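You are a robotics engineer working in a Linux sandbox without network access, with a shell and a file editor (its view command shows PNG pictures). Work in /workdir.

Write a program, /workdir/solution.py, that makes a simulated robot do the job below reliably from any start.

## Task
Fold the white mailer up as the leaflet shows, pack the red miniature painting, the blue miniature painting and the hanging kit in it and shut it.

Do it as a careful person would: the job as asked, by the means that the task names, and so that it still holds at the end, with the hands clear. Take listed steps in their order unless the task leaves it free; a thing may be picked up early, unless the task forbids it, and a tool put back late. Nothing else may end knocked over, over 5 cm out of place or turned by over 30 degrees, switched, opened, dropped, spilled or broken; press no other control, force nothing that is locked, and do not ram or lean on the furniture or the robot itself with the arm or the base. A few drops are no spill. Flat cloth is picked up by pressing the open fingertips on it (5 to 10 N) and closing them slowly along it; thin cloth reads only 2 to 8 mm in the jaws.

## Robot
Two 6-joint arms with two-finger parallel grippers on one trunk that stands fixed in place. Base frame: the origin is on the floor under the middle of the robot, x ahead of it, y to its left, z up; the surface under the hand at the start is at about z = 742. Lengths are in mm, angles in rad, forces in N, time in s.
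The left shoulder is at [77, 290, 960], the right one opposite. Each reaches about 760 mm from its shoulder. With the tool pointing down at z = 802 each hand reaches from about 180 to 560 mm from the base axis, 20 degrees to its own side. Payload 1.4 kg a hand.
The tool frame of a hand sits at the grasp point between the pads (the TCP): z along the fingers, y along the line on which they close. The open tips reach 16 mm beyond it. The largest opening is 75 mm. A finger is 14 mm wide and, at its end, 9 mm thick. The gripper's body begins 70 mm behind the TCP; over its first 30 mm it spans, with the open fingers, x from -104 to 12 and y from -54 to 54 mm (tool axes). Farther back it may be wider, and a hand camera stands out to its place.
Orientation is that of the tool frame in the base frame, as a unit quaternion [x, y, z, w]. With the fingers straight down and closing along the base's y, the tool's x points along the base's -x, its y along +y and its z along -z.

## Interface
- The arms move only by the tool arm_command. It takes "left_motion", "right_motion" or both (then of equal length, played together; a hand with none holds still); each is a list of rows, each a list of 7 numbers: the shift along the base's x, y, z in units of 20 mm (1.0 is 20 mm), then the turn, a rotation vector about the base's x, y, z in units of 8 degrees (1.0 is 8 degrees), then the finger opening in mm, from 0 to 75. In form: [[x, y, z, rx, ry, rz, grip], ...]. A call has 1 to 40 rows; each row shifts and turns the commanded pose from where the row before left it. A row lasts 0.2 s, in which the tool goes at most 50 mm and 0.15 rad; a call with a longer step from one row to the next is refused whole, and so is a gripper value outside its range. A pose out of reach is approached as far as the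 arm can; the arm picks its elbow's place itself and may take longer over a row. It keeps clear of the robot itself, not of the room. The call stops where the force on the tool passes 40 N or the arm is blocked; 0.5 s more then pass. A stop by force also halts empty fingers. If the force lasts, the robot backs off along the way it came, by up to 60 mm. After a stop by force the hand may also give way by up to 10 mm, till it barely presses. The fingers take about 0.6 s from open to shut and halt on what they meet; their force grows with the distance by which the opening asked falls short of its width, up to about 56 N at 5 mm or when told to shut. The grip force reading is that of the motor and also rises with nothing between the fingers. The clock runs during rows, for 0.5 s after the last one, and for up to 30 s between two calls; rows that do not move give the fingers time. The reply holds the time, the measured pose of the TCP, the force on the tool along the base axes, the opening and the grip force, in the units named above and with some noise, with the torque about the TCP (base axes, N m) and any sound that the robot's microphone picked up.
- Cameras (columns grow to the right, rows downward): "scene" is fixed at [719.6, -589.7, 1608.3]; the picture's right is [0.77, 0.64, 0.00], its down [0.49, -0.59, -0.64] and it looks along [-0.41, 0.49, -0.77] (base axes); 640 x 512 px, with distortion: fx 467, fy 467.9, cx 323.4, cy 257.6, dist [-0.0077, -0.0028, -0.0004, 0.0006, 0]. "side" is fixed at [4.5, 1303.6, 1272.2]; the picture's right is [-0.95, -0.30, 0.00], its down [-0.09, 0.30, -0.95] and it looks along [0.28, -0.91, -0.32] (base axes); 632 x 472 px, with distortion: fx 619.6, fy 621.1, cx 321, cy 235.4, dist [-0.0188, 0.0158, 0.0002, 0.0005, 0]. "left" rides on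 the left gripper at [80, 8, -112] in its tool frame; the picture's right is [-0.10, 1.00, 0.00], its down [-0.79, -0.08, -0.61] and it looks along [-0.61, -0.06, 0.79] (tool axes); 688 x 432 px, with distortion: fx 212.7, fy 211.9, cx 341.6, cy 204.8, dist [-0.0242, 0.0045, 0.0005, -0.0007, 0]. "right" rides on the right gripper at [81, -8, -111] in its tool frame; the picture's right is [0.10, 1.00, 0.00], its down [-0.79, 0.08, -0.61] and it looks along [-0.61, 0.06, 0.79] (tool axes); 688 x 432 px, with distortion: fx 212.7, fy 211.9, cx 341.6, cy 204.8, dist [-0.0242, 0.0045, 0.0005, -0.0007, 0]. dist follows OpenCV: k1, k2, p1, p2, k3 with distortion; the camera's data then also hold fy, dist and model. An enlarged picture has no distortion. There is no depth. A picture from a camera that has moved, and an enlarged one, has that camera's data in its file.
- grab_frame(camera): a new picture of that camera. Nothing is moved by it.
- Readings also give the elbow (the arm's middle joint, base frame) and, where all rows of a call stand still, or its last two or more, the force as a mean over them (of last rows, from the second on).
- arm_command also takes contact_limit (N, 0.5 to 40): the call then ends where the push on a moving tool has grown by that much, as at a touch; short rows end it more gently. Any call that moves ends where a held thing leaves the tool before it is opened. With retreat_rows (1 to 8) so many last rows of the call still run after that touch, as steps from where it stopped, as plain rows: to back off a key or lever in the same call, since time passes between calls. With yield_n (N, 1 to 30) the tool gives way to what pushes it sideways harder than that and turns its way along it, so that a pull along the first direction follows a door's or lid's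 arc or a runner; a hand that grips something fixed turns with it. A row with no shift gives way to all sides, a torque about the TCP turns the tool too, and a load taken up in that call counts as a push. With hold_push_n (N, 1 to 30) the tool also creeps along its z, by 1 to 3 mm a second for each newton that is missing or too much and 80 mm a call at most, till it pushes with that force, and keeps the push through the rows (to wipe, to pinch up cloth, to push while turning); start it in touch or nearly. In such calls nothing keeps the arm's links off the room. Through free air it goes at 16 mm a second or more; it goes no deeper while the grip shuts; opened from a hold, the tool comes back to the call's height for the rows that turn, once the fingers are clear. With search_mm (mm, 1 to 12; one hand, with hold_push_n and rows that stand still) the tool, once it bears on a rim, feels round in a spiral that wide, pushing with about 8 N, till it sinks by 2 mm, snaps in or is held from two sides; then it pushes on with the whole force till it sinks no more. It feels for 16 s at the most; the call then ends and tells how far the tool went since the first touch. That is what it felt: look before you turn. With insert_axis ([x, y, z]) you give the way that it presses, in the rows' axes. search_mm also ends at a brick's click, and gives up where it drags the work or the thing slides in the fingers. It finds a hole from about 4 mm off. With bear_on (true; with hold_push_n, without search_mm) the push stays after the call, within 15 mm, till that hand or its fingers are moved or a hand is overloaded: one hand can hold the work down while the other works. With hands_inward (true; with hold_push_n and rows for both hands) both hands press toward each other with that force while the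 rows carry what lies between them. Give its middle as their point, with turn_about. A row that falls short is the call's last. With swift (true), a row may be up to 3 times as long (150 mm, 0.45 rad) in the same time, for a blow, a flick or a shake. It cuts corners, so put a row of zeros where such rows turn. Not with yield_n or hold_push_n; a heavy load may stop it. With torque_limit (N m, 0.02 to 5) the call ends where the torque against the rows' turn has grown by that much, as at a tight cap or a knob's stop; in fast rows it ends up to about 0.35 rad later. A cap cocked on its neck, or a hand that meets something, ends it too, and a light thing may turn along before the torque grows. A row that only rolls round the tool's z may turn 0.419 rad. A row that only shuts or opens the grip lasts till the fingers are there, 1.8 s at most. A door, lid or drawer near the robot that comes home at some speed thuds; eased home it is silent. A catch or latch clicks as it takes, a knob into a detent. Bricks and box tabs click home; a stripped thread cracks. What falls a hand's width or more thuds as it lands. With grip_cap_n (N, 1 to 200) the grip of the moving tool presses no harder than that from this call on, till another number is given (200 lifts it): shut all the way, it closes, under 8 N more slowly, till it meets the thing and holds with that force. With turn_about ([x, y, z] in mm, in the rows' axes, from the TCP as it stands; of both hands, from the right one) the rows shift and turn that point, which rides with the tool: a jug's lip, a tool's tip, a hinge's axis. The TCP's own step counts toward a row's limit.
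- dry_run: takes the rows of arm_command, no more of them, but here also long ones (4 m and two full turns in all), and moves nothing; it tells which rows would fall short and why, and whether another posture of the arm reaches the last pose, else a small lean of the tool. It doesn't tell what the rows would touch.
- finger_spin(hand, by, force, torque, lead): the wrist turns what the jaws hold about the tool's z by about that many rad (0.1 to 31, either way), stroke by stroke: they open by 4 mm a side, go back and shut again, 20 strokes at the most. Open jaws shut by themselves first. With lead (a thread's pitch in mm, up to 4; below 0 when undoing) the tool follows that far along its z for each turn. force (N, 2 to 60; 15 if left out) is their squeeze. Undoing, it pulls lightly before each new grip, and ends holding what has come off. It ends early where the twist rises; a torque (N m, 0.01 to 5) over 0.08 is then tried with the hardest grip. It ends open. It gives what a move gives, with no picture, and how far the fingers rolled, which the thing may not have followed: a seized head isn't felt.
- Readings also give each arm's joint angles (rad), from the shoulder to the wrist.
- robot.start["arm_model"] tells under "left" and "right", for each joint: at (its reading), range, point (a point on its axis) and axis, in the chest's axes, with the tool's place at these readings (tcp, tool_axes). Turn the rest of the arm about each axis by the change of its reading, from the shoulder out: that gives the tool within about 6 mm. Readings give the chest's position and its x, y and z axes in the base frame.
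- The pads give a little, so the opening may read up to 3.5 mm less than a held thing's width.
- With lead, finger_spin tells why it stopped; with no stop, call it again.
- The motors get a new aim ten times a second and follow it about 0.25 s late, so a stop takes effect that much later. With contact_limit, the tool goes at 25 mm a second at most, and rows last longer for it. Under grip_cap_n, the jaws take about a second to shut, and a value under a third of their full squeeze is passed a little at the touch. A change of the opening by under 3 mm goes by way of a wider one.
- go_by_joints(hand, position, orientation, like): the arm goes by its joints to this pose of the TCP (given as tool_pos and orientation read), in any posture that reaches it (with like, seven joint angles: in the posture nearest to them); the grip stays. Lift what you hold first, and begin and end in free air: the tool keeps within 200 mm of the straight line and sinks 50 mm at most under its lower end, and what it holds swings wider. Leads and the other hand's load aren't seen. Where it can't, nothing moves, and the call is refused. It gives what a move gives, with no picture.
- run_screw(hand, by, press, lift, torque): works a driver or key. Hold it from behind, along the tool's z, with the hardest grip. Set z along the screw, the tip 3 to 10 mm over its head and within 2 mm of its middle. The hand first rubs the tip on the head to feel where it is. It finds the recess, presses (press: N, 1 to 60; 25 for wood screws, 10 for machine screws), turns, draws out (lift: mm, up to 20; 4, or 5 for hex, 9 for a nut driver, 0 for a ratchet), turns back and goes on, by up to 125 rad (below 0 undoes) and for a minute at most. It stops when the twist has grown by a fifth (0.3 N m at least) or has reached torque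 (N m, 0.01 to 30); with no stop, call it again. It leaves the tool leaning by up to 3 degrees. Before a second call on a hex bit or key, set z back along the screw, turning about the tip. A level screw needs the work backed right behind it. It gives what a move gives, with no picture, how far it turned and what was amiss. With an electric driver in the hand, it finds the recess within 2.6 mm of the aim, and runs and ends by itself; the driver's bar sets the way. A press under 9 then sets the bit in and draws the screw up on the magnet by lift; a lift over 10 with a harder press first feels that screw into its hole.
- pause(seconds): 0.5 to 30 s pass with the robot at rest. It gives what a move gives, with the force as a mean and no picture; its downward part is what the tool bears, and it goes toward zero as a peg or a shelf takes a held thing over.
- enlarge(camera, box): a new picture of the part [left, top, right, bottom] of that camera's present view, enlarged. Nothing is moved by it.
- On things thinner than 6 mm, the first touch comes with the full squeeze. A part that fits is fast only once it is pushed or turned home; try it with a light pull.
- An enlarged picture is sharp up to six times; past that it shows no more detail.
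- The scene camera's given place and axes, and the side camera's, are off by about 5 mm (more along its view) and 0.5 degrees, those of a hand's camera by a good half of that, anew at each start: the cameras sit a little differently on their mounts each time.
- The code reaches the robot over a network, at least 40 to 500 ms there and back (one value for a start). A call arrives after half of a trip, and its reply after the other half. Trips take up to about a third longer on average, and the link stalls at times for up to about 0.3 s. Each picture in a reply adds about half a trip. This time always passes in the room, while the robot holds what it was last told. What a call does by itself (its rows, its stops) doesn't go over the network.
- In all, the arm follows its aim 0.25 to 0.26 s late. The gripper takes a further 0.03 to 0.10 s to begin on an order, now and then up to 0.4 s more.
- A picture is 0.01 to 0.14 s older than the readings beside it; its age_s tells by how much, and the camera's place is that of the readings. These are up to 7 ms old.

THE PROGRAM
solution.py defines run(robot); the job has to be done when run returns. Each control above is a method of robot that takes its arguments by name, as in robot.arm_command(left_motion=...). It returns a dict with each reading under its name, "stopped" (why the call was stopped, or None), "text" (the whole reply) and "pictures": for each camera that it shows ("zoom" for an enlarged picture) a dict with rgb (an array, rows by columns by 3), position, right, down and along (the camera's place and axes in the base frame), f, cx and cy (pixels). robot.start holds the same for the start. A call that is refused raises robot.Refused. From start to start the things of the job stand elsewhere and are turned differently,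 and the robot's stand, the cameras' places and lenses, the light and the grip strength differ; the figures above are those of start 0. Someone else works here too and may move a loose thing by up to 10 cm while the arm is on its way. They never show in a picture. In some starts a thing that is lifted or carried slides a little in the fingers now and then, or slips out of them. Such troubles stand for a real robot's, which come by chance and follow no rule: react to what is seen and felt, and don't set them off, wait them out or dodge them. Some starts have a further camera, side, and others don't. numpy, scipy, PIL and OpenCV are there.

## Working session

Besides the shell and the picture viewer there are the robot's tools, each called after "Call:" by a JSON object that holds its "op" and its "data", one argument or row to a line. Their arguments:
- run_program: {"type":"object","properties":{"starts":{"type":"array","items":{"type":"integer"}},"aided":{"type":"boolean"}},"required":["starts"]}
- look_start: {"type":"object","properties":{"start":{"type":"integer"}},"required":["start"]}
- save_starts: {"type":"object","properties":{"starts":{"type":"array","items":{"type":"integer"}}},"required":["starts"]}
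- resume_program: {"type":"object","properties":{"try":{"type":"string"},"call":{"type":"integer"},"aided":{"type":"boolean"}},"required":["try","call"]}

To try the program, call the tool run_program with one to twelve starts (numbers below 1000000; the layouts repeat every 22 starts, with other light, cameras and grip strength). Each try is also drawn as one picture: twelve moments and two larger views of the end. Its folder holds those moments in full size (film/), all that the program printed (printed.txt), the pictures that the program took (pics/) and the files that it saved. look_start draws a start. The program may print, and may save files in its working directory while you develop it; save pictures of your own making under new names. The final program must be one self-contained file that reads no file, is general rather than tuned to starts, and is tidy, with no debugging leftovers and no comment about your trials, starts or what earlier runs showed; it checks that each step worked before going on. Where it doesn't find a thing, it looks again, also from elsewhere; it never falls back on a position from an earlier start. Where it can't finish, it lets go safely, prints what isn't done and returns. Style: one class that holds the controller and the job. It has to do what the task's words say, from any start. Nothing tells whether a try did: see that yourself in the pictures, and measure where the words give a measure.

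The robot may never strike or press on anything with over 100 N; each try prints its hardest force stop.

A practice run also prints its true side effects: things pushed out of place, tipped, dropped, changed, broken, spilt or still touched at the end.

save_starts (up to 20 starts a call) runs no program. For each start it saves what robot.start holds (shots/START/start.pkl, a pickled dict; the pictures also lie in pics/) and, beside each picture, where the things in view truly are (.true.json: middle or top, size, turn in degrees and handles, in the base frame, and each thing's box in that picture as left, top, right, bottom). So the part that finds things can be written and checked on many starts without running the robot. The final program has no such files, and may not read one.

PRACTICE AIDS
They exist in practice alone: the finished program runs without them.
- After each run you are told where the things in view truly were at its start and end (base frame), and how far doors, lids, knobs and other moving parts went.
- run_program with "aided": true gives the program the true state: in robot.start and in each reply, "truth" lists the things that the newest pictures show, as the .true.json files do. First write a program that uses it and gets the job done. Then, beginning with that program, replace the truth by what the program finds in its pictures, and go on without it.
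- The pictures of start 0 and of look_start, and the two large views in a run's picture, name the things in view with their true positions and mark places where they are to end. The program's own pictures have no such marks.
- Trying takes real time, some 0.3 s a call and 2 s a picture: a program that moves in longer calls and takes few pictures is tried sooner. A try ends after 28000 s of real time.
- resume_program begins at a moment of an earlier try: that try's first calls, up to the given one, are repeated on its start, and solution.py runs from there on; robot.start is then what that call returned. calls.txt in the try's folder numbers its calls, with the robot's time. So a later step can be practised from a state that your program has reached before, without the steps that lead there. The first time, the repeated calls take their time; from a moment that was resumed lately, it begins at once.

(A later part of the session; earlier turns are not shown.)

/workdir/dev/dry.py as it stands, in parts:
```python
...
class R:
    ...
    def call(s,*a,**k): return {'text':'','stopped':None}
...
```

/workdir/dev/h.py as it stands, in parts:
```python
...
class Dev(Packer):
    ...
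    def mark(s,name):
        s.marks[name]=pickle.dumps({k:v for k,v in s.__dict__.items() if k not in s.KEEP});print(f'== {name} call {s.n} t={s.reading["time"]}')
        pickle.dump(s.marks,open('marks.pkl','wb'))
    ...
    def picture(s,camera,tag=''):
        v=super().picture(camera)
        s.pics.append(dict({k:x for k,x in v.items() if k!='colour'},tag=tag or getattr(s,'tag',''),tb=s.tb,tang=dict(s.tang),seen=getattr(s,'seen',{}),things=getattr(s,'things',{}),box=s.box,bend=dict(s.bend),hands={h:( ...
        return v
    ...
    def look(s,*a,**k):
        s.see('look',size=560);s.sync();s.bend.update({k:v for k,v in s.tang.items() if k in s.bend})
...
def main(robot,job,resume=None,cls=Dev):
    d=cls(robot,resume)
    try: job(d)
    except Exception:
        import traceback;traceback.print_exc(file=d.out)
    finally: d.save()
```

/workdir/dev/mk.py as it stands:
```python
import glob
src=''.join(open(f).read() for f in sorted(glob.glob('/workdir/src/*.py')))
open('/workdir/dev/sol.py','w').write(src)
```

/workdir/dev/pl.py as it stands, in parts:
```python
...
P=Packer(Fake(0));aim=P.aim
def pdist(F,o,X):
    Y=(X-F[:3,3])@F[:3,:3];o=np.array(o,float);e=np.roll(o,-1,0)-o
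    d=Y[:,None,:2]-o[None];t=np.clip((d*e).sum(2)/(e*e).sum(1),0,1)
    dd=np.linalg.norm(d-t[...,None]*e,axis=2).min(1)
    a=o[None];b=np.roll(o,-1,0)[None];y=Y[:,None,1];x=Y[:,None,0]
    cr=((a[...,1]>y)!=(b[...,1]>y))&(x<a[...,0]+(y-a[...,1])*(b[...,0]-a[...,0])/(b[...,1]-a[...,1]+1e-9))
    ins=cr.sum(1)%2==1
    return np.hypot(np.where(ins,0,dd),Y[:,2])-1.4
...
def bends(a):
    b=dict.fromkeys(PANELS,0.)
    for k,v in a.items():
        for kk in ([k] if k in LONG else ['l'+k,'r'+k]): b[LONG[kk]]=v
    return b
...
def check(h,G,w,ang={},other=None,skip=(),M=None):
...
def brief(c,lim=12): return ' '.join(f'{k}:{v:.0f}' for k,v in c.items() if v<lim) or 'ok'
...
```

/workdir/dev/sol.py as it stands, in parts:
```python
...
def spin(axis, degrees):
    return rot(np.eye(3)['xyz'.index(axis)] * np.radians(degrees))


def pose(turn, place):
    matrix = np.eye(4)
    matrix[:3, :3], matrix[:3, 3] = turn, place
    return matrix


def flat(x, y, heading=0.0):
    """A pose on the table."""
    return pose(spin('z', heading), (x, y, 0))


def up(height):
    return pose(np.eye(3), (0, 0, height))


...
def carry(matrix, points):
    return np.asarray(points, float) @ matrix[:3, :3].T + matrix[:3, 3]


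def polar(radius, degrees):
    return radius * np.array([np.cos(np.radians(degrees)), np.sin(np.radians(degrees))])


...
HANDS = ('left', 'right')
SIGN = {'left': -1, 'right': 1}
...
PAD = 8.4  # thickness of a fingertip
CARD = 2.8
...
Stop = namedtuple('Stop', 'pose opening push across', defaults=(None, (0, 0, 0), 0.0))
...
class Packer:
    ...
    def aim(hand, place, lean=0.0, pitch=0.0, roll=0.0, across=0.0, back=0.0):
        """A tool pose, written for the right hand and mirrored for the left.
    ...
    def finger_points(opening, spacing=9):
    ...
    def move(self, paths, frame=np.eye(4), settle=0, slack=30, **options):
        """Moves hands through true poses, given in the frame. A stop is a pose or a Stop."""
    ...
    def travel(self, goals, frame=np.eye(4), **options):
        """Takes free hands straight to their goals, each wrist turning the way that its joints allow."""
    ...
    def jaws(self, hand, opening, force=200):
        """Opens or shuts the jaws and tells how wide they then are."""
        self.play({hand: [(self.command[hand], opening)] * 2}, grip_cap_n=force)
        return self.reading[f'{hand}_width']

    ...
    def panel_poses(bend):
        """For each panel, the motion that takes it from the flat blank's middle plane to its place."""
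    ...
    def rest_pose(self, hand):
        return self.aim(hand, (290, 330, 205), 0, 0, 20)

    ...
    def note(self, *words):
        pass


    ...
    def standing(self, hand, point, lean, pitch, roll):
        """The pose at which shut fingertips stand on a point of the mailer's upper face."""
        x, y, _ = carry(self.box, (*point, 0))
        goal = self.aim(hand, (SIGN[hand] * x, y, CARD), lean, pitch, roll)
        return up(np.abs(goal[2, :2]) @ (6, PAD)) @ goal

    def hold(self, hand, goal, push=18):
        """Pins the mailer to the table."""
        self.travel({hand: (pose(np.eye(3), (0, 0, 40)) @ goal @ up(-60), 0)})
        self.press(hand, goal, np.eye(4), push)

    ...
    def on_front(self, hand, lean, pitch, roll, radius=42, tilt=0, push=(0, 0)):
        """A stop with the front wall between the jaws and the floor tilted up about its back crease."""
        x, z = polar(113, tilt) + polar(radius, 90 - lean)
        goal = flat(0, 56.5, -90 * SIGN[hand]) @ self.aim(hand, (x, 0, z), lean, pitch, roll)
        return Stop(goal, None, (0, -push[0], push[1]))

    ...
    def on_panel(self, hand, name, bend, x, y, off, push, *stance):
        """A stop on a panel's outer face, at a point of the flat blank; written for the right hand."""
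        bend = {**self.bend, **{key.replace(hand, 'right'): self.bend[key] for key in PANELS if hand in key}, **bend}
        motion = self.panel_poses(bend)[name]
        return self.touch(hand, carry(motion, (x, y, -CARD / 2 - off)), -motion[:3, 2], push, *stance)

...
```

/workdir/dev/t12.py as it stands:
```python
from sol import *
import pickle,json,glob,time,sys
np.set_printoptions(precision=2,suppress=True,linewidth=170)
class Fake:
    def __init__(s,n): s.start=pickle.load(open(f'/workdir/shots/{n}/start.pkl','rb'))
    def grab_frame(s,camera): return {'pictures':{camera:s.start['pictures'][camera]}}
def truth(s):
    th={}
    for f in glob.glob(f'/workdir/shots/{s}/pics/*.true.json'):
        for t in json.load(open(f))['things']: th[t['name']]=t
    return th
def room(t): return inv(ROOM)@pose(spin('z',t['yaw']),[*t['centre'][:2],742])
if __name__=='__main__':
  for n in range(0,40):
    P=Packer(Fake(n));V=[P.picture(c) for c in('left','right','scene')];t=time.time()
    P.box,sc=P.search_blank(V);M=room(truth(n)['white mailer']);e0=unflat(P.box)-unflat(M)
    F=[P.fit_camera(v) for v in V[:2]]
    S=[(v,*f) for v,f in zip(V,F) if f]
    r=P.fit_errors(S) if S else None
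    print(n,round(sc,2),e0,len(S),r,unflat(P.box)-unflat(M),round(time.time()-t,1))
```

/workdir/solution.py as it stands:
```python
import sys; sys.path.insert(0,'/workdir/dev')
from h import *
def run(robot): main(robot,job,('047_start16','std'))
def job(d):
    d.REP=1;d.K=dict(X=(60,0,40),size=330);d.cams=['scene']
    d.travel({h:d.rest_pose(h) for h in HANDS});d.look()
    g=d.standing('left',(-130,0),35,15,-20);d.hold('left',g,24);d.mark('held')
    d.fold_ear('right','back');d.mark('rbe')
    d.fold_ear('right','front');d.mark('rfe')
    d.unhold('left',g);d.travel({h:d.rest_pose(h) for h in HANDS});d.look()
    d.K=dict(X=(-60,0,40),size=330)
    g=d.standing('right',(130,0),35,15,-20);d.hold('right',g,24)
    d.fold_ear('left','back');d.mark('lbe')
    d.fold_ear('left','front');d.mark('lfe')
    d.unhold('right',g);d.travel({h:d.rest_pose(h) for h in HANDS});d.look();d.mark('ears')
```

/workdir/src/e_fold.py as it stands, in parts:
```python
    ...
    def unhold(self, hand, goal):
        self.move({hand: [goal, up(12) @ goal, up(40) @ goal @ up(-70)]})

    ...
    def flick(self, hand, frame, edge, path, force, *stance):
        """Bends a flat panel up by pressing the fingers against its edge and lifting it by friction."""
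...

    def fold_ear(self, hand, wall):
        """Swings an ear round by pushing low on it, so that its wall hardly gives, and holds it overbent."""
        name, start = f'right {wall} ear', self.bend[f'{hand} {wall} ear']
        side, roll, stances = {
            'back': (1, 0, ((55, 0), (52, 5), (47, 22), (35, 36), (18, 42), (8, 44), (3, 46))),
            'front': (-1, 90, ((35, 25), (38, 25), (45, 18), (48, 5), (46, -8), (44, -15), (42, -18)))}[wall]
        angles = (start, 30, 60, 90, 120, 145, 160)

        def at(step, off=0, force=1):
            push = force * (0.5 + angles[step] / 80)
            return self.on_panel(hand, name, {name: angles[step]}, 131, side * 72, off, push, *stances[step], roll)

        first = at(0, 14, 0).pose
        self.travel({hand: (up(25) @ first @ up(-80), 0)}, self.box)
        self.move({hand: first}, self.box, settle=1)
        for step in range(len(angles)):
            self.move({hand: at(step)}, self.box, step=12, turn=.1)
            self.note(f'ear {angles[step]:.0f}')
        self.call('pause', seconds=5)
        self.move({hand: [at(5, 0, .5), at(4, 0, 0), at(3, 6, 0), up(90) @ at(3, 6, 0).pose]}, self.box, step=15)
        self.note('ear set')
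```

View /tmp/v.png

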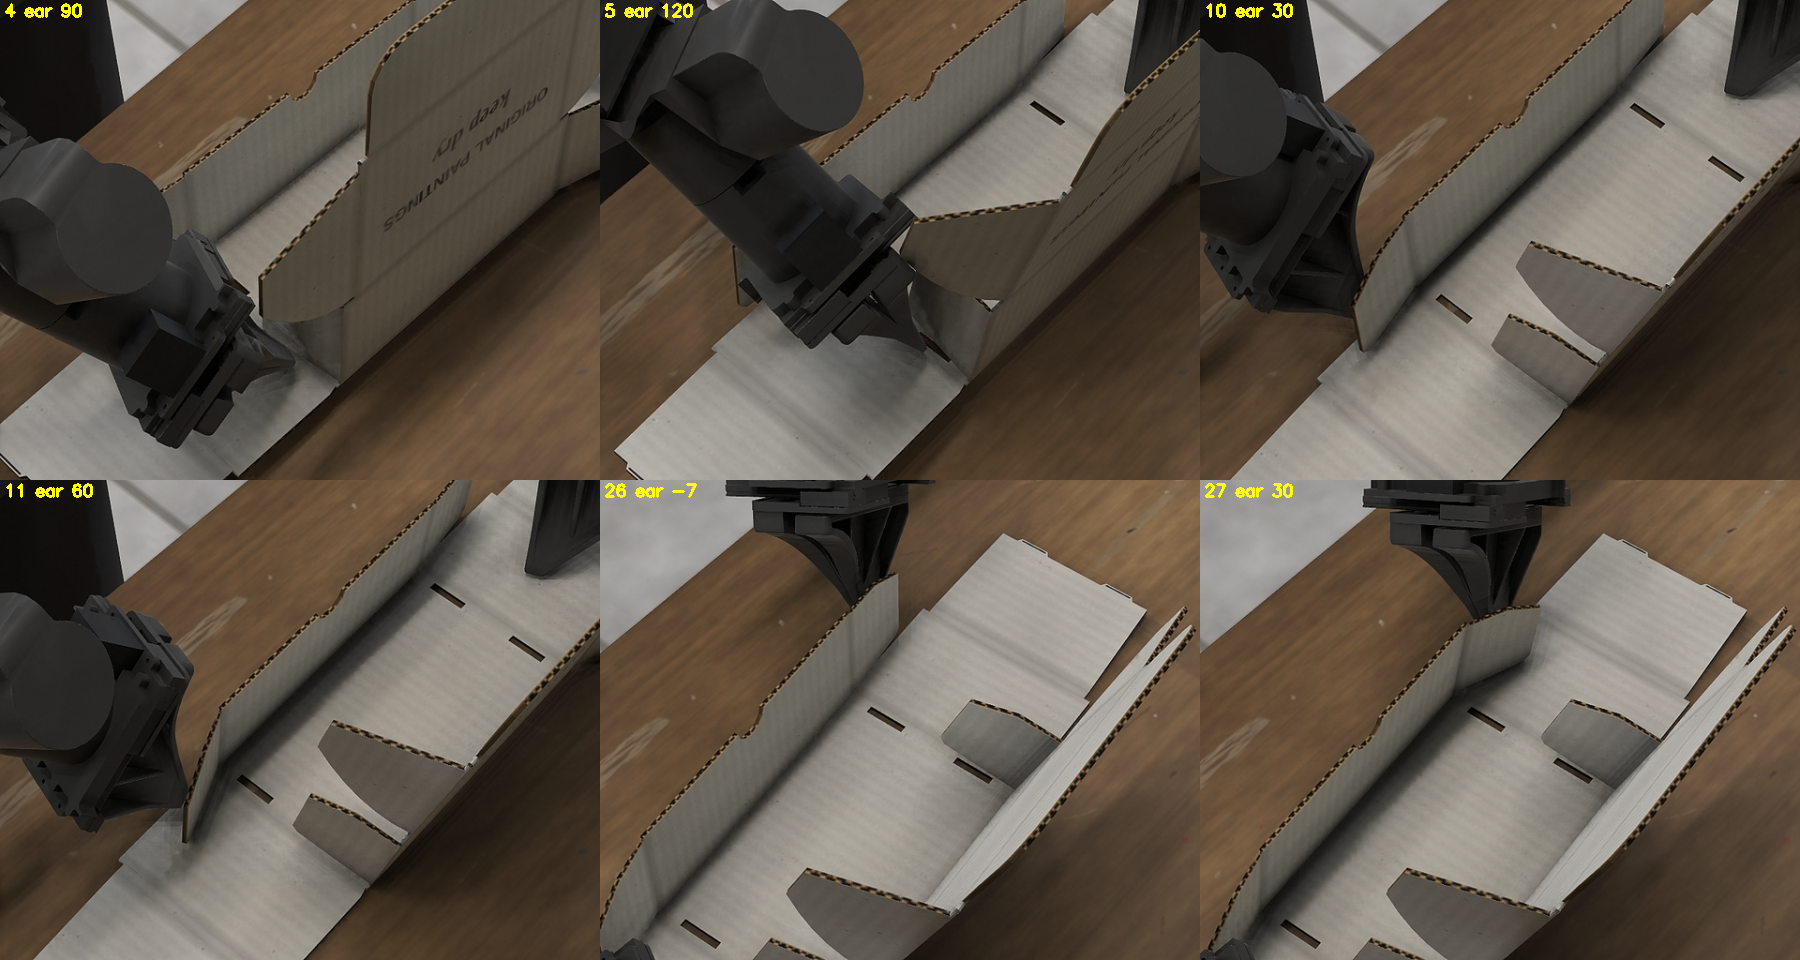

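```bash
cd /workdir; cat > dev/dp.py <<'E'
from pl import *
import pl
from scipy.ndimage import maximum_filter
def dp(steps,axes,f,cap=22,size=3):
    """f(step,params)->dict of clearances; best path on a grid"""
    shape=[len(a) for a in axes];C=[];W=[]
    for s in steps:
        c=np.zeros(shape);w={}
        for idx in np.ndindex(*shape):
            r=f(s,[a[i] for a,i in zip(axes,idx)]);c[idx]=-99 if 'ik' in r else min(r.values());w[idx]=r
        C.append(c);W.append(w)
    cost=[np.exp(-np.clip(c,-30,cap)/4) for c in C];acc=[cost[0]]
    for c in cost[1:]: acc.append(c-maximum_filter(-acc[-1],size,mode='nearest'))
    idx=np.unravel_index(acc[-1].argmin(),shape);path=[idx]
    for a in acc[-2::-1]:
        k=size//2;cand=[j for j in itertools.product(*[range(max(0,i-k),min(n,i+k+1)) for i,n in zip(idx,shape)])]
        idx=min(cand,key=lambda j:a[j]+1e-4*np.abs(np.subtract(j,idx)).sum());path.append(idx)
    for s,idx,w in zip(steps,path[::-1],W): print(s,[a[i] for a,i in zip(axes,idx)],brief(w[idx],cap))
def lead(G,name,bend,M):
    """how much farther from the panel the upper finger is than the tip"""
    X=carry(G,P.finger_points(0,5));X=X[carry(inv(G),X)[:,2]<-10]
    return pdist(P.panel_poses(bend)[name],PANELS[name][3],X).min()
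E
cat > dev/t25.py <<'E'
from dp import *
import sys
pl.CY=392;M=flat(0,392)
wall=sys.argv[1];side=1 if wall=='back' else -1;key='rbe' if side>0 else 'rfe';name=f'right {wall} ear'
other=dict(rfe=-5) if side>0 else dict(rbe=92)
if len(sys.argv)>2: other=dict(rfe=92) if side>0 else dict(rbe=-10)
def f(a,p):
    A=dict(F=86,B=85,**other);A[key]=a;b=bends(A);P.bend=b
    h=np.interp(a,(0,60,120),(14,24,20))
    G=P.on_panel('right',name,{},131,side*(56.5+h),0 if a>-10 else 8,0,*p).pose
    c=check('right',G,0,A,skip=(key,))
    if 'ik' in c: return c
    c['lead']=4*lead(G,name,b,M)+6
    return c
if side>0: dp([-12,0,15,30,45,60,75,90,105,120,135,150,160],[(0,10,20,30,40,48,55,62),(-8,4,16,27,37,45,52),(-40,-20,0,25,50,75,100)],f)
else: dp([-12,0,15,30,45,60,75,90,105,120,135,150,160],[(0,12,24,36,45,54),(-30,-20,-10,0,12,24,36),(-20,10,40,65,90,110,130)],f)
E
cd dev; (time python3 t25.py back > /tmp/b1.txt) 2>&1 | grep real & python3 t25.py front > /tmp/f1.txt; wait; python3 t25.py back x > /tmp/b2.txt & python3 t25.py front x > /tmp/f2.txt; wait; tail -n 20 /tmp/b1.txt /tmp/f1.txt /tmp/b2.txt /tmp/f2.txt
```

```text
real	4m57.256s
==> /tmp/b1.txt <==
-12 [48, -8, 25] ok
0 [55, 4, 0] table:19
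15 [48, 16, 0] rw/bod:22
30 [48, 27, -20] ok
45 [40, 37, -20] ok
60 [30, 37, -20] ok
75 [30, 37, -20] rw/bod:21
90 [20, 45, 0] F/bod:15 rfe/bod:13
105 [10, 37, 0] F/bod:18 L/fin:13 rfe/bod:19 rw/fin:12 lead:11
120 [10, 37, 0] F/bod:17 L/fin:11 rfe/bod:17 rw/fin:10 lead:10
135 [0, 45, 0] F/bod:8 L/fin:21 rfe/bod:10 rw/fin:21 lead:13
150 [0, 45, 0] F/bod:13 B/fin:20 L/fin:12 rfe/bod:15 rw/fin:12 lead:17
160 [0, 45, 0] F/bod:17 B/fin:14 L/fin:6 rfe/bod:19 rw/fin:6 lead:20

==> /tmp/f1.txt <==
-12 [36, 12, 110] ok
0 [36, 24, 110] ok
15 [36, 24, 110] ok
30 [36, 36, 90] F/fin:20
45 [45, 24, 65] table:21 lead:19
60 [45, 24, 40] ok
75 [45, 24, 40] ok
90 [45, 24, 40] rbe/fin:18
105 [45, 36, 10] F/fin:15 rbe/fin:12
120 [45, 24, 40] F/fin:11 rbe/fin:6 rw/bod:13
135 [45, 12, 65] F/fin:11 L/bod:18 rbe/fin:13 rw/bod:16
150 [54, 0, 90] table:8 F/fin:13 rbe/fin:18 lead:11
160 [45, 0, 65] F/fin:7 L/bod:7 rbe/fin:19 rw/bod:9 lead:19

==> /tmp/b2.txt <==
-12 [48, -8, 25] ok
0 [55, 4, 0] table:19
15 [48, 16, 0] rw/bod:22
30 [48, 27, -20] ok
45 [48, 27, -20] ok
60 [48, 27, -20] ok
75 [48, 27, -20] ok
90 [48, 27, -20] rfe/fin:20
105 [48, 27, -20] rfe/fin:14 rw/bod:14
120 [55, 16, -20] table:8 B/fin:19 rfe/fin:8 rw/bod:8
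135 [55, 27, -20] table:11 B/fin:18 rfe/fin:3 rw/bod:10
150 [55, 27, -20] table:10 B/fin:10 rfe/fin:4 rw/bod:2
160 [48, 27, -40] table:3 B/fin:6 rfe/fin:-0 rw/bod:5

==> /tmp/f2.txt <==
-12 [36, 12, 110] ok
0 [36, 24, 110] ok
15 [36, 24, 110] ok
30 [36, 36, 90] F/fin:20
45 [45, 24, 65] table:21 lead:19
60 [45, 24, 40] ok
75 [54, 24, 10] ok
90 [54, 24, 10] ok
105 [54, 24, 10] rw/fin:21
120 [45, 24, 40] F/fin:11 rw/bod:13
135 [45, 12, 65] F/fin:11 L/bod:18 rw/bod:16
150 [54, 0, 90] table:8 F/fin:13 lead:11
160 [45, 0, 65] F/fin:7 L/bod:7 rw/bod:9 lead:19
```

```bash
cd /workdir; python3 - <<'E'
s=open('src/e_fold.py').read()
i=s.index("    def fold_ear")
s=s[:i]+'''    def fold_ear(self, hand, wall):
        """Swings an ear round by pushing low on it and a little upward, so that its wall hardly gives."""
        name, side = f'right {wall} ear', 1 if wall == 'back' else -1
        angles = (self.bend[f'{hand} {wall} ear'], 10, 30, 60, 90, 120, 145, 160)
        heights = (12, 14, 20, 26, 26, 22, 20, 20)
        stances = {'back': ((54, 0, 5), (51, 12, 0), (48, 27, -15), (35, 37, -20), (20, 43, -5), (8, 41, 0),
                            (2, 44, 0), (0, 45, 0)),
                   'front': ((36, 18, 105), (36, 22, 100), (39, 26, 85), (45, 24, 55), (47, 24, 45), (45, 18, 55),
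                             (48, 5, 75), (47, -3, 80))}[wall]

        def at(step, off=0, force=1):
            stop = self.on_panel(hand, name, {name: angles[step]}, 131, side * (56.5 + heights[step]), off,
                                 force * (0.8 + angles[step] / 75), *stances[step])
            return stop._replace(push=stop.push + (0, 0, force * np.interp(angles[step], (0, 30, 90, 140), (0, 1, 1, 0))))

        first = at(0, 13, 0).pose
        self.travel({hand: (up(25) @ first @ up(-80), 0)}, self.box)
        self.move({hand: first}, self.box, settle=1)
        for step in range(len(angles)):
            self.move({hand: at(step)}, self.box, step=12, turn=.1)
            if step > 1:
                self.note(f'ear {angles[step]:.0f}')
        self.call('pause', seconds=3)
        self.move({hand: [at(6, 0, .5), at(5, 0, 0), at(4, 6, 0), at(4, 14, 0).pose @ up(-90)]}, self.box, step=15)
        self.note('ear set')
'''
open('src/e_fold.py','w').write(s)
E
cd dev; python3 mk.py; python3 dry.py
```

```text
  DRY ['job:13', 'fold_ear:866', 'travel:360'] {'left leaflet': (-14, '8/8')}
  DRY ['job:13', 'fold_ear:867'] {'left leaflet': (-18, '4/4')}
  DRY ['job:13', 'fold_ear:867'] {'left leaflet': (-18, '1/1')}
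  DRY ['job:13', 'fold_ear:869'] {'left leaflet': (-14, '1/2')}
dry ok, seconds 119
```

Call:
{"op": "resume_program", "data": {
  "try": "047_start16",
  "call": 182,
  "aided": true
}}

```text
start 16: the program ran to its end; ended at 549 s after 100 calls; force stops 0; side effects: none; picture: runs/050_start16/film.png
truly, at the start (base frame, mm): white mailer middle [402.0, -49.0, 743.0], turned -135.0 degrees; red miniature painting middle [449.0, 318.0, 750.0], turned -33.0 degrees; white mailer inside top [405.0, -52.0, 745.0], turned -135.0 degrees; blue miniature painting middle [315.0, 251.0, 750.0], turned 2.0 degrees; hanging kit middle [384.0, -348.0, 750.0], turned 81.0 degrees; white mailer right outer wall middle [310.0, -140.0, 743.0], turned to -0.0 degrees (shut 90.0, open 0.0); white mailer right wall top middle [281.0, -168.0, 743.0], turned to 0.0 degrees (shut 90.0, open 0.0); white mailer right front ear middle [256.0, -64.0, 743.0], turned to -0.0 degrees (shut 90.0, open 0.0); white mailer right inner wall middle [253.0, -195.0, 743.0], turned to 0.0 degrees (shut 90.0, open 0.0); white mailer right back ear middle [384.0, -195.0, 743.0], turned to 0.0 degrees (shut 90.0, open 0.0); white mailer left front ear middle [420.0, 97.0, 743.0], turned to -0.0 degrees (shut 90.0, open 0.0); white mailer front wall middle [337.0, 17.0, 743.0], turned to 0.0 degrees (shut 90.0, open 0.0); white mailer back wall middle [468.0, -115.0, 743.0], turned to -0.0 degrees (shut 90.0, open 0.0); white mailer left wall top middle [523.0, 70.0, 743.0], turned to 0.0 degrees (shut 90.0, open 0.0); white mailer right lid wing middle [453.0, -256.0, 743.0], turned to 0.0 degrees (shut 90.0, open 0.0); white mailer left outer wall middle [495.0, 42.0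, 743.0], turned to -0.0 degrees (shut 90.0, open 0.0)
truly, at the end (base frame, mm): white mailer middle [462.0, -25.0, 744.0], turned -95.0 degrees; red miniature painting middle [360.0, 397.0, 750.0], turned -20.0 degrees; white mailer inside top [466.0, -26.0, 745.0], turned -95.0 degrees; blue miniature painting middle [478.0, 397.0, 750.0], turned -20.0 degrees; hanging kit middle [351.0, -540.0, 750.0], turned 19.0 degrees; white mailer right front ear middle [397.0, -135.0, 779.0], turned to 7.6 degrees (shut 90.0, open 0.0); white mailer right inner wall middle [444.0, -234.0, 745.0], turned to 1.1 degrees (shut 90.0, open 0.0); white mailer right wall top middle [447.0, -195.0, 744.0], turned to 1.1 degrees (shut 90.0, open 0.0); white mailer left front ear middle [418.0, 94.0, 779.0], turned to 9.6 degrees (shut 90.0, open 0.0); white mailer left inner wall middle [481.0, 183.0, 745.0], turned to 0.7 degrees (shut 90.0, open 0.0); white mailer right outer wall middle [451.0, -155.0, 743.0], turned to -0.0 degrees (shut 90.0, open 0.0); white mailer right lid wing middle [558.0, -143.0, 861.0], turned to 0.6 degrees (shut 90.0, open 0.0); white mailer left wall top middle [477.0, 144.0, 744.0], turned to 1.2 degrees (shut 90.0, open 0.0); white mailer right back ear middle [502.0, -116.0, 786.0], turned to 96.4 degrees (shut 90.0, open 0.0); white mailer left outer wall middle [474.0, 104.0, 744.0], turned to 0.0 degrees (shut 90.0, open 0.0); white mailer left lid wing middle [578.0, 74.0, 861.0], turned to 0.3 degrees (shut 90.0, open 0.0)
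truly, parts that move: white mailer right outer wall turns from 90 (shut) to 0 (open) degrees: -0 at the start, -9 to 1.9 on the way, -0 at the end; white mailer right wall top turns from 90 (shut) to 0 (open) degrees: 0 at the start, 0 to 5.7 on the way, 1.1 at the end; white mailer right front ear turns from 90 (shut) to 0 (open) degrees: -0 at the start, -5.9 to 20.1 on the way, 7.6 at the end; white mailer right inner wall turns from 90 (shut) to 0 (open) degrees: 0 at the start, 0 to 2.2 on the way, 1.1 at the end; white mailer right back ear turns from 90 (shut) to 0 (open) degrees: 0 at the start, -14 to 165.4 on the way, 96.4 at the end; white mailer left front ear turns from 90 (shut) to 0 (open) degrees: -0 at the start, -6.1 to 22.5 on the way, 9.6 at the end; white mailer front wall turns from 90 (shut) to 0 (open) degrees: 0 at the start, 0 to 117.4 on the way, 86.2 at the end; white mailer back wall turns from 90 (shut) to 0 (open) degrees: -0 at the start, -0 to 79.7 on the way, 66.8 at the end
```

```bash
cd /workdir; N=200 ./v all 8 220 | cut -c1-170 | grep -v '^\[' | sed -E 's/ [a-zA-Z]+=-?[0-9]+\?//g'
```

```text
/workdir/runs/050_start16
resumed std 182 [np.float64(0.2), np.float64(0.5)]
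    #0 look rfe=-6 rbe=-14 lfe=-6 | dM [ 5.  -0.9 -0. ] 
== held call 192 t=411.5
    #1 ear 30 rfe=-6 rbe=26 lfe=-6 lo=3 lbe=-14 | dM [ 2.  1. -1.] tilt3
    #2 ear 60 rfe=-6 rbe=54 lfe=-6 lo=5 lbe=-14 | dM [ 1.  1. -1.] tilt5
    #3 ear 90 rfe=-6 rbe=91 lfe=-6 lo=5 lbe=-14 | dM [ 2.  1. -1.] tilt5
    #4 ear 120 rfe=-6 rbe=131 lfe=-6 B=79 lo=3 lbe=-14 | dM [ 2.  1. -1.] tilt3
    #5 ear 145 rfe=-6 rbe=154 lfe=-6 F=84 B=72 lbe=-14 | dM [ 2.  1. -1.] 
    #6 ear 160 rfe=-6 rbe=165 lfe=-6 F=84 B=69 lbe=-14 | dM [ 2.  1. -1.] 
    #7 ear set rfe=-6 rbe=96 lfe=-6 lbe=-14 | dM [ 2.  1. -1.] 
== rbe call 212 t=439.0
    #8 ear 30 rfe=16 rbe=96 lfe=-6 F=96 lbe=-14 | dM [ 2.  1. -0.] 
    #9 ear 60 ro=-7 rt=2 rfe=20 ri=2 rbe=96 lfe=-6 F=112 lo=2 lbe=-12 | dM [-0.2  9.   2. ] tilt2
    #10 ear 90 ro=-8 rt=4 rfe=20 ri=2 rbe=96 lfe=-6 F=116 lo=2 lbe=-12 | dM [-4.3 16.9  5. ] tilt2
    #11 ear 120 ro=-9 rt=6 rfe=20 ri=2 rbe=96 lfe=-6 F=117 lo=2 lbe=-11 | dM [-7.4 22.9  7. ] tilt3
    #12 ear 145 rt=1 rfe=8 rbe=96 lfe=-6 F=101 lbe=-11 | dM [-7.4 22.9  7. ] 
    #13 ear 160 rt=1 rfe=8 rbe=96 lfe=-6 F=94 lbe=-11 | dM [-7.4 22.9  7. ] 
    #14 ear set rt=1 rfe=8 ri=1 lfe=-6 F=86 lbe=-11 | dM [-7.4 22.9  7. ] 
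== rfe call 232 t=469.0
    #15 look rt=1 rfe=8 ri=1 lfe=-6 lbe=-11 | dM [-6.4 22.9  7. ] 
    #16 ear 30 ro=1 rt=1 rfe=8 ri=1 rbe=96 lfe=-6 lbe=20 | dM [ 0. -0.  0.] tilt1
    #17 ear 60 rt=1 rfe=8 ri=1 rbe=96 lfe=-6 lbe=60 | dM [ 0. -0.  0.] tilt1
    #18 ear 90 ro=2 rt=1 rfe=8 ri=1 rbe=96 lfe=-6 B=64 lbe=97 | dM [ 0. -0.  0.] tilt2
    #19 ear 120 ro=1 rt=1 rfe=8 ri=1 rbe=96 lfe=-6 B=66 lbe=129 | dM [ 0. -0.  0.] tilt1
    #20 ear 145 rt=1 rfe=8 ri=1 rbe=96 lfe=-6 F=86 B=67 lbe=152 | dM [ 0. -0.  0.] 
    #21 ear 160 rt=1 rfe=8 ri=1 rbe=96 F=86 B=67 lbe=169 | dM [ 0. -0.  0.] 
    #22 ear set rt=1 rfe=8 ri=1 rbe=96 lfe=-6 lbe=99 | dM [ 0. -0.  0.] 
== lbe call 259 t=512.6
    #23 ear 30 rt=1 rfe=8 ri=1 rbe=96 lfe=22 F=96 lbe=99 | dM [ 0. -0.  0.] tilt1
    #24 ear 60 rt=1 rfe=8 ri=1 rbe=96 lfe=22 F=101 lt=1 lo=-2 lbe=99 | dM [ 1.6 14.9 -5. ] tilt1
    #25 ear 90 rt=1 rfe=8 ri=1 rbe=96 lfe=22 F=101 lt=2 lo=-2 lbe=99 | dM [ 6.6 24.4 -8. ] tilt1
    #26 ear 120 rt=1 rfe=8 ri=1 rbe=96 lfe=9 F=102 lt=1 lo=-1 lbe=99 | dM [ 10.3  31.1 -11. ] 
    #27 ear 145 rt=1 rfe=8 ri=1 rbe=96 lfe=9 F=94 lt=1 lbe=99 | dM [ 10.3  31.1 -11. ] 
    #28 ear 160 rt=1 rfe=8 ri=1 rbe=96 lfe=9 F=88 lt=1 lbe=99 | dM [ 10.3  31.1 -11. ] 
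    #29 ear set rt=1 rfe=8 ri=1 rbe=96 lfe=10 F=86 lt=1 | dM [ 10.3  31.1 -11. ] 
== lfe call 279 t=542.3
    #30 look rt=1 rfe=8 ri=1 rbe=96 lfe=10 lt=1 | dM [  9.3  31.2 -11. ] 
== ears call 282 t=548.2
```

View /tmp/v.png

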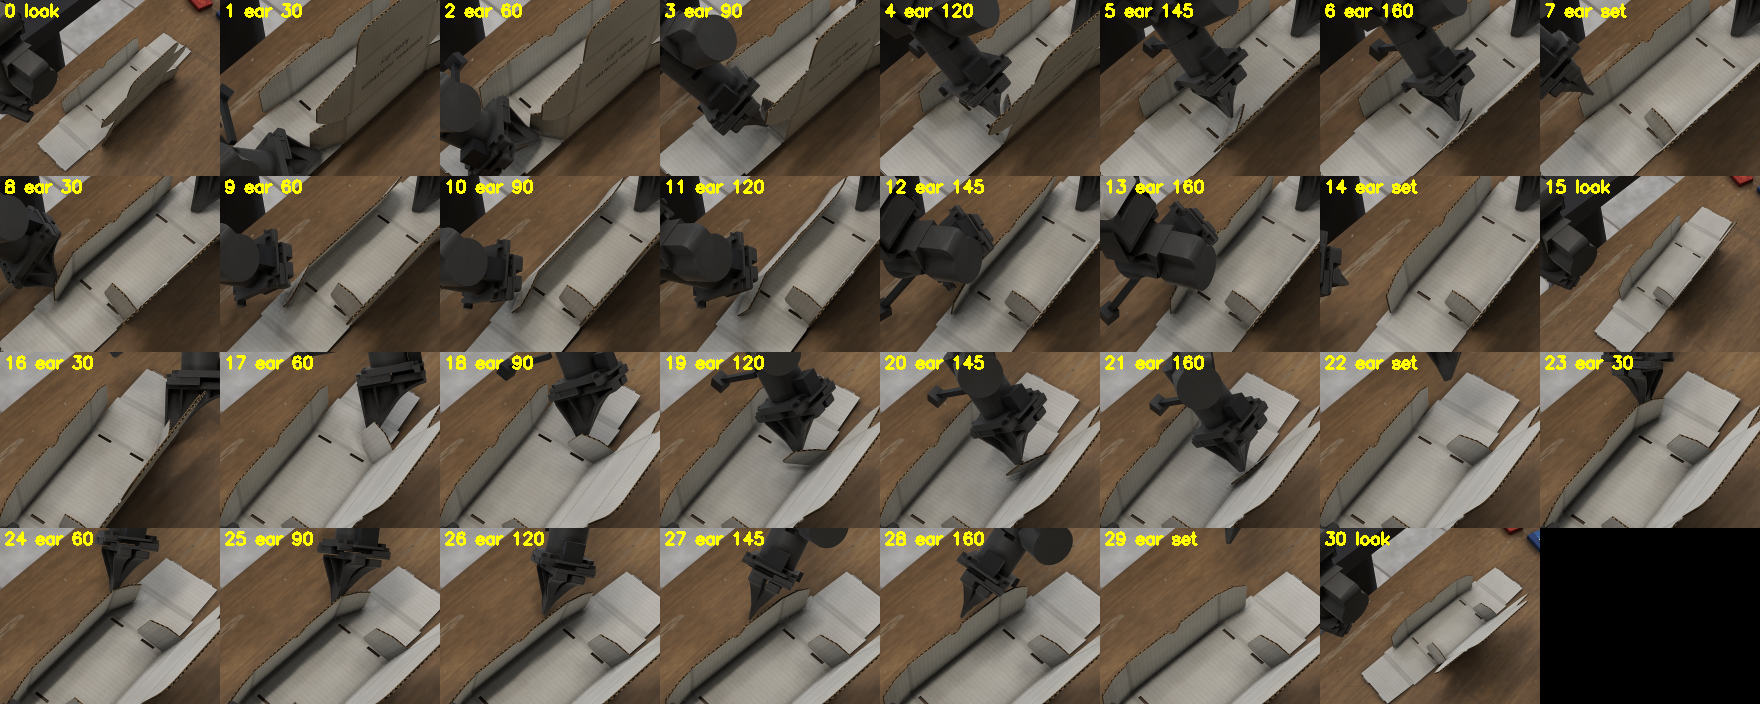

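```bash
cd /workdir; cat > solution.py <<'E'
import sys; sys.path.insert(0,'/workdir/dev')
from h import *
def run(robot): main(robot,job,('047_start16','std'))
def job(d):
    d.REP=0;d.K=dict(X=(0,0,40),size=400);d.cams=['scene']
    d.travel({h:d.rest_pose(h) for h in HANDS});d.look()
    g=d.standing('left',(-130,0),35,15,-20);d.hold('left',g,24)
    def F(tag):
        d.picture('right');print(tag,d.seen.get('front'),d.seen.get('right front ear'),d.reading['time'])
    def at(a,w): return d.on_front('right',90-a,0,180,48)._replace(opening=w)
    d.travel({'right':(d.on_front('right',5,0,180,115).pose,70)},d.box)
    d.move({'right':at(85,70)},d.box,settle=1);F('start');now=85
    for a,t in ((78,0),(70,0),(60,0),(90,0),(105,0),(120,0),(70,0),(128,30),(128,30),(128,60),(80,0),(80,30)):
        d.move({'right':at(now,70)},d.box);d.jaws('right',0,20)
        d.move({'right':[at(x,0) for x in np.linspace(now,a,4)]},d.box,step=12,settle=1);F(f'held {a}')
        for _ in range(t//30): d.call('pause',seconds=30)
        mid=float(np.clip(a,72,105))
        d.move({'right':[at(a,70),at(a,70),at(mid,70),at(mid,70)]},d.box,step=12);F('   free')
        now=d.seen.get('front',85);d.call('pause',seconds=4);F('   free later')
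E

```

```text
(no output)
```

Call:
{"op": "resume_program", "data": {
  "try": "047_start16",
  "call": 182,
  "aided": true
}}

```text
start 16: the program ran to its end; ended at 509 s after 61 calls; force stops 0; side effects: art mailer front is still touched; art mailer left side is still touched; picture: runs/051_start16/film.png
truly, at the start (base frame, mm): white mailer middle [402.0, -49.0, 743.0], turned -135.0 degrees; red miniature painting middle [449.0, 318.0, 750.0], turned -33.0 degrees; white mailer inside top [405.0, -52.0, 745.0], turned -135.0 degrees; blue miniature painting middle [315.0, 251.0, 750.0], turned 2.0 degrees; hanging kit middle [384.0, -348.0, 750.0], turned 81.0 degrees; white mailer right outer wall middle [310.0, -140.0, 743.0], turned to -0.0 degrees (shut 90.0, open 0.0); white mailer right wall top middle [281.0, -168.0, 743.0], turned to 0.0 degrees (shut 90.0, open 0.0); white mailer right front ear middle [256.0, -64.0, 743.0], turned to -0.0 degrees (shut 90.0, open 0.0); white mailer right inner wall middle [253.0, -195.0, 743.0], turned to 0.0 degrees (shut 90.0, open 0.0); white mailer right back ear middle [384.0, -195.0, 743.0], turned to 0.0 degrees (shut 90.0, open 0.0); white mailer left front ear middle [420.0, 97.0, 743.0], turned to -0.0 degrees (shut 90.0, open 0.0); white mailer front wall middle [337.0, 17.0, 743.0], turned to 0.0 degrees (shut 90.0, open 0.0); white mailer back wall middle [468.0, -115.0, 743.0], turned to -0.0 degrees (shut 90.0, open 0.0); white mailer left wall top middle [523.0, 70.0, 743.0], turned to 0.0 degrees (shut 90.0, open 0.0); white mailer right lid wing middle [453.0, -256.0, 743.0], turned to 0.0 degrees (shut 90.0, open 0.0); white mailer left outer wall middle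 [495.0, 42.0, 743.0], turned to -0.0 degrees (shut 90.0, open 0.0)
truly, at the end (base frame, mm): white mailer middle [407.0, -26.0, 744.0], turned -91.0 degrees; red miniature painting middle [360.0, 397.0, 750.0], turned -20.0 degrees; white mailer inside top [411.0, -26.0, 745.0], turned -91.0 degrees; blue miniature painting middle [478.0, 397.0, 750.0], turned -20.0 degrees; hanging kit middle [351.0, -540.0, 750.0], turned 19.0 degrees; white mailer left outer wall middle [410.0, 104.0, 743.0], turned to 0.0 degrees (shut 90.0, open 0.0); white mailer front wall middle [347.0, -25.0, 780.0], turned to 85.2 degrees (shut 90.0, open 0.0); white mailer left wall top middle [411.0, 144.0, 743.0], turned to 0.6 degrees (shut 90.0, open 0.0); white mailer left front ear middle [347.0, 90.0, 778.0], turned to -5.8 degrees (shut 90.0, open 0.0); white mailer left inner wall middle [411.0, 183.0, 744.0], turned to -0.0 degrees (shut 90.0, open 0.0); white mailer left back ear middle [478.0, 87.0, 777.0], turned to -14.0 degrees (shut 90.0, open 0.0); white mailer right front ear middle [342.0, -140.0, 779.0], turned to -5.8 degrees (shut 90.0, open 0.0); white mailer back wall middle [470.0, -28.0, 780.0], turned to 79.6 degrees (shut 90.0, open 0.0); white mailer left lid wing middle [489.0, 81.0, 869.0], turned to 0.3 degrees (shut 90.0, open 0.0); white mailer lid middle [486.0, -28.0, 869.0], turned to -0.0 degrees (shut 90.0, open 0.0); white mailer right outer wall middle [404.0, -156.0, 744.0], turned to 0.0 degrees (shut 90.0, open 0.0)
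truly, parts that move: white mailer right outer wall turns from 90 (shut) to 0 (open) degrees: -0 at the start, -0 to -0 on the way, 0 at the end; white mailer right wall top turns from 90 (shut) to 0 (open) degrees: 0 at the start, 0 to 0 on the way, 0 at the end; white mailer right front ear turns from 90 (shut) to 0 (open) degrees: -0 at the start, -5.9 to -0 on the way, -5.8 at the end; white mailer right inner wall turns from 90 (shut) to 0 (open) degrees: 0 at the start, 0 to 0 on the way, -0 at the end; white mailer right back ear turns from 90 (shut) to 0 (open) degrees: 0 at the start, -14 to 0 on the way, -14 at the end; white mailer left front ear turns from 90 (shut) to 0 (open) degrees: -0 at the start, -5.9 to -0 on the way, -5.8 at the end; white mailer front wall turns from 90 (shut) to 0 (open) degrees: 0 at the start, 0 to 104.5 on the way, 85.2 at the end; white mailer back wall turns from 90 (shut) to 0 (open) degrees: -0 at the start, -0 to 79.7 on the way, 79.6 at the end
```

```bash
cd /workdir; K=1 N=60 ./v | cut -c1-150
```

```text
/workdir/runs/051_start16
resumed std 182 [np.float64(0.2), np.float64(0.5)]
    #0 look rfe=-6 rbe=-14 lfe=-6 F=84? B=80? lbe=-15? | dM [ 5.  -0.9 -0. ] 
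start 84.3 -5.9 418.1
held 78 78.1 -5.9 427.3
   free 78.1 -5.9 429.6
   free later 78.1 -5.9 434.9
held 70 69.6 -5.9 444.2
   free 69.6 -5.9 446.4
   free later 69.6 -5.9 451.8
held 60 60.1 -5.9 460.0
   free 68.9 -5.9 462.4
   free later 68.9 -5.8 467.8
held 90 89.5 -5.8 477.1
   free 86.0 -5.8 479.4
   free later 86.0 -5.8 484.7
held 105 104.5 -5.8 494.0
   free 86.0 -5.8 496.3
   free later 86.0 -5.8 501.6
Traceback (most recent call last):
  File "/workdir/dev/h.py", line 76, in main
    try: job(d)
         ~~~^^^
  File "solution.py", line 15, in job
    d.move({'right':[at(x,0) for x in np.linspace(now,a,4)]},d.box,step=12,settle=1);F(f'held {a}')
    ~~~~~~^^^^^^^^^^^^^^^^^^^^^^^^^^^^^^^^^^^^^^^^^^^^^^^^^^^^^^^^^^^^^^^^^^^^^^^^^^
  File "/workdir/dev/sol.py", line 331, in move
    raise RuntimeError(f'a place is out of reach of the {hand} hand')
RuntimeError: a place is out of reach of the right hand
```

```bash
cd /workdir; python3 - <<'E'
s=open('src/e_fold.py').read()
s+='''
    def grab_front(self, hand, x=55, angle=82, push=8):
        """Holds the mailer down by its front wall, near the hand's own end of it."""
        frame = self.box @ pose(spin('x', 90 - angle), (0, -56.5, CARD / 2))
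        goal = frame @ self.aim(hand, (x, 0, 45), 35, 0, 90)
        self.travel({hand: (up(60) @ goal, 60)})
        self.move({hand: goal}, settle=2)
        self.jaws(hand, 0)
        self.move({hand: Stop(goal, None, (0, 0, -push))}, step=8)
        return goal

    def let_go(self, hand, goal):
        self.move({hand: [goal, (goal, 50), (goal, 50), (goal, 50), up(70) @ goal]})

    def squeeze_ear(self, hand):
        """Swings a front ear round with the far finger of the open jaws, then squeezes it against its wall."""
        def at(angle, force, off=0, height=35):
            x, y = (90, -56.5 - height * np.tan(np.radians(8))) + polar(40, angle) + polar(CARD / 2 + off, angle - 90)
            push = polar(force, angle + 90)
            across = 37.5 + PAD * (1 + np.cos(np.radians(angle))) / 2
            goal = self.aim(hand, (x, y, height), 45, 0, 90, across, -6 * np.sin(np.radians(angle)))
            return Stop(goal, 75, (SIGN[hand] * push[0], push[1], 0), across)

        start = self.bend[f'{hand} front ear']
        self.travel({hand: at(start, 0, 18, 110)}, self.box)
        self.move({hand: at(start, 0, 18)}, self.box, settle=1)
        for stop in ((start, 0), (35, 1.4), (70, 2.2), (100, 2.6), (130, 3)):
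            self.move({hand: at(*stop)}, self.box, step=12)
            self.note(f'ear {stop[0]:.0f}')
        self.move({hand: [(self.aim(hand, (x, y, 35), 45, 8, 90), opening)
                          for x, y, opening in ((58, -60, 60), (55, -60, 40), (55, -60, 20))]}, self.box, step=8)
        self.jaws(hand, 0, 15)
        self.note('squeezed')
        self.move({hand: [(self.aim(hand, (55, -60, z), 45, 8, 90), 75) for z in (35, 35, 35, 35, 110)]}, self.box)
        self.note('ear set')

    def fold_side(self, hand):
        """Curls the side strip up, rolls it over the ears and squeezes it until its tabs are home."""
        def at(x, z, opening, push=(0, 0), lean=0, edge=PAD):
            across = -opening / 2 - edge
            return Stop(self.aim(hand, (x, -5, z), lean, 28, 0, across), opening,
                        (SIGN[hand] * push[0], 0, push[1]), across)

        self.travel({hand: at(252, 60, 0)}, self.box)
        self.flick(hand, self.box, 244, [((234, 32), (-3, 1), 0)], 6.5, 28, 0)
        self.note('flicked')
        for stop in ((210, 60, 0, (-1.5, .5), 3), (175, 85, 0, (-1.5, .3), 5), (135, 102, 0, (-1.7, 0), 5),
                     (97, 112, 20, (-2, 0), 3), (70, 110, 40, (-2.5, -1.2)), (52, 95, 50, (-1.5, -3), 0, 5),
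                     (46, 76, 54, (0, -4), 0, 2), (48, 55, 52, (2, -4), 0, 0), (54, 38, 46, (3, -3), 0, 0)):
            self.move({hand: at(*stop)}, self.box, step=12)
            self.note(f'side {stop[0]}')
        for opening in (30, 20, 12, 0):
            self.move({hand: [(self.aim(hand, (90, -5, 35), 0, 28), opening)] * 2}, self.box, step=8)
            self.note(f'shut {opening}')
        self.move({hand: [(self.aim(hand, (90, -5, z), 0, 28), 50) for z in (35, 35, 35, 110)]}, self.box)
        self.note('side done')
'''
open('src/e_fold.py','w').write(s)
E
cat > solution.py <<'E'
import sys; sys.path.insert(0,'/workdir/dev')
from h import *
def run(robot): main(robot,job,('047_start16','std'))
def job(d):
    d.REP=1;d.K=dict(X=(60,0,40),size=330);d.cams=['scene']
    d.travel({h:d.rest_pose(h) for h in HANDS});d.look()
    g=d.standing('left',(-130,0),35,15,-20);d.hold('left',g,24)
    n=d.note;d.note=lambda *a:None;d.fold_ear('right','back');del d.note
    d.unhold('left',g);d.travel({h:d.rest_pose(h) for h in HANDS});d.look();d.mark('rbe')
    d.g=d.grab_front('left')
    d.squeeze_ear('right');d.look();d.mark('rfe')
    d.K=dict(X=(100,0,60),size=380)
    d.fold_side('right');d.mark('rs')
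E
cd dev; python3 mk.py; python3 dry.py
```

```text
dry ok, seconds 99
```

Call:
{"op": "resume_program", "data": {
  "try": "047_start16",
  "call": 182,
  "aided": true
}}

```text
start 16: the program ran to its end; ended at 518 s after 86 calls; force stops 0; side effects: art mailer front is still touched; picture: runs/052_start16/film.png
truly, at the start (base frame, mm): white mailer middle [402.0, -49.0, 743.0], turned -135.0 degrees; red miniature painting middle [449.0, 318.0, 750.0], turned -33.0 degrees; white mailer inside top [405.0, -52.0, 745.0], turned -135.0 degrees; blue miniature painting middle [315.0, 251.0, 750.0], turned 2.0 degrees; hanging kit middle [384.0, -348.0, 750.0], turned 81.0 degrees; white mailer right outer wall middle [310.0, -140.0, 743.0], turned to -0.0 degrees (shut 90.0, open 0.0); white mailer right wall top middle [281.0, -168.0, 743.0], turned to 0.0 degrees (shut 90.0, open 0.0); white mailer right front ear middle [256.0, -64.0, 743.0], turned to -0.0 degrees (shut 90.0, open 0.0); white mailer right inner wall middle [253.0, -195.0, 743.0], turned to 0.0 degrees (shut 90.0, open 0.0); white mailer right back ear middle [384.0, -195.0, 743.0], turned to 0.0 degrees (shut 90.0, open 0.0); white mailer left front ear middle [420.0, 97.0, 743.0], turned to -0.0 degrees (shut 90.0, open 0.0); white mailer front wall middle [337.0, 17.0, 743.0], turned to 0.0 degrees (shut 90.0, open 0.0); white mailer back wall middle [468.0, -115.0, 743.0], turned to -0.0 degrees (shut 90.0, open 0.0); white mailer left wall top middle [523.0, 70.0, 743.0], turned to 0.0 degrees (shut 90.0, open 0.0); white mailer right lid wing middle [453.0, -256.0, 743.0], turned to 0.0 degrees (shut 90.0, open 0.0); white mailer left outer wall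 middle [495.0, 42.0, 743.0], turned to -0.0 degrees (shut 90.0, open 0.0)
truly, at the end (base frame, mm): white mailer middle [409.0, -24.0, 744.0], turned -91.0 degrees; red miniature painting middle [360.0, 397.0, 750.0], turned -20.0 degrees; white mailer inside top [413.0, -24.0, 745.0], turned -91.0 degrees; blue miniature painting middle [478.0, 397.0, 750.0], turned -20.0 degrees; hanging kit middle [351.0, -540.0, 750.0], turned 19.0 degrees; white mailer left front ear middle [347.0, 92.0, 778.0], turned to -5.9 degrees (shut 90.0, open 0.0); white mailer front wall middle [348.0, -23.0, 779.0], turned to 82.8 degrees (shut 90.0, open 0.0); white mailer right front ear middle [372.0, -114.0, 781.0], turned to 90.0 degrees (shut 90.0, open 0.0); white mailer right back ear middle [453.0, -112.0, 785.0], turned to 95.7 degrees (shut 90.0, open 0.0); white mailer left outer wall middle [411.0, 106.0, 744.0], turned to 0.0 degrees (shut 90.0, open 0.0); white mailer right lid wing middle [509.0, -135.0, 863.0], turned to 0.6 degrees (shut 90.0, open 0.0); white mailer right outer wall middle [407.0, -154.0, 744.0], turned to 0.0 degrees (shut 90.0, open 0.0); white mailer left wall top middle [411.0, 146.0, 744.0], turned to 0.5 degrees (shut 90.0, open 0.0); white mailer right wall top middle [406.0, -194.0, 745.0], turned to 22.1 degrees (shut 90.0, open 0.0); white mailer lid middle [511.0, -26.0, 863.0], turned to -0.0 degrees (shut 90.0, open 0.0); white mailer left back ear middle [485.0, 89.0, 774.0], turned to -14.0 degrees (shut 90.0, open 0.0)
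truly, parts that move: white mailer right outer wall turns from 90 (shut) to 0 (open) degrees: -0 at the start, -0 to 6.5 on the way, 0 at the end; white mailer right wall top turns from 90 (shut) to 0 (open) degrees: 0 at the start, 0 to 23.9 on the way, 22.1 at the end; white mailer right front ear turns from 90 (shut) to 0 (open) degrees: -0 at the start, -5.9 to 172 on the way, 90 at the end; white mailer right inner wall turns from 90 (shut) to 0 (open) degrees: 0 at the start, 0 to 15.1 on the way, 0.6 at the end; white mailer right back ear turns from 90 (shut) to 0 (open) degrees: 0 at the start, -14 to 165.5 on the way, 95.7 at the end; white mailer left front ear turns from 90 (shut) to 0 (open) degrees: -0 at the start, -6 to -0 on the way, -5.9 at the end; white mailer front wall turns from 90 (shut) to 0 (open) degrees: 0 at the start, 0 to 84.3 on the way, 82.8 at the end; white mailer back wall turns from 90 (shut) to 0 (open) degrees: -0 at the start, -0 to 80 on the way, 69.2 at the end
```

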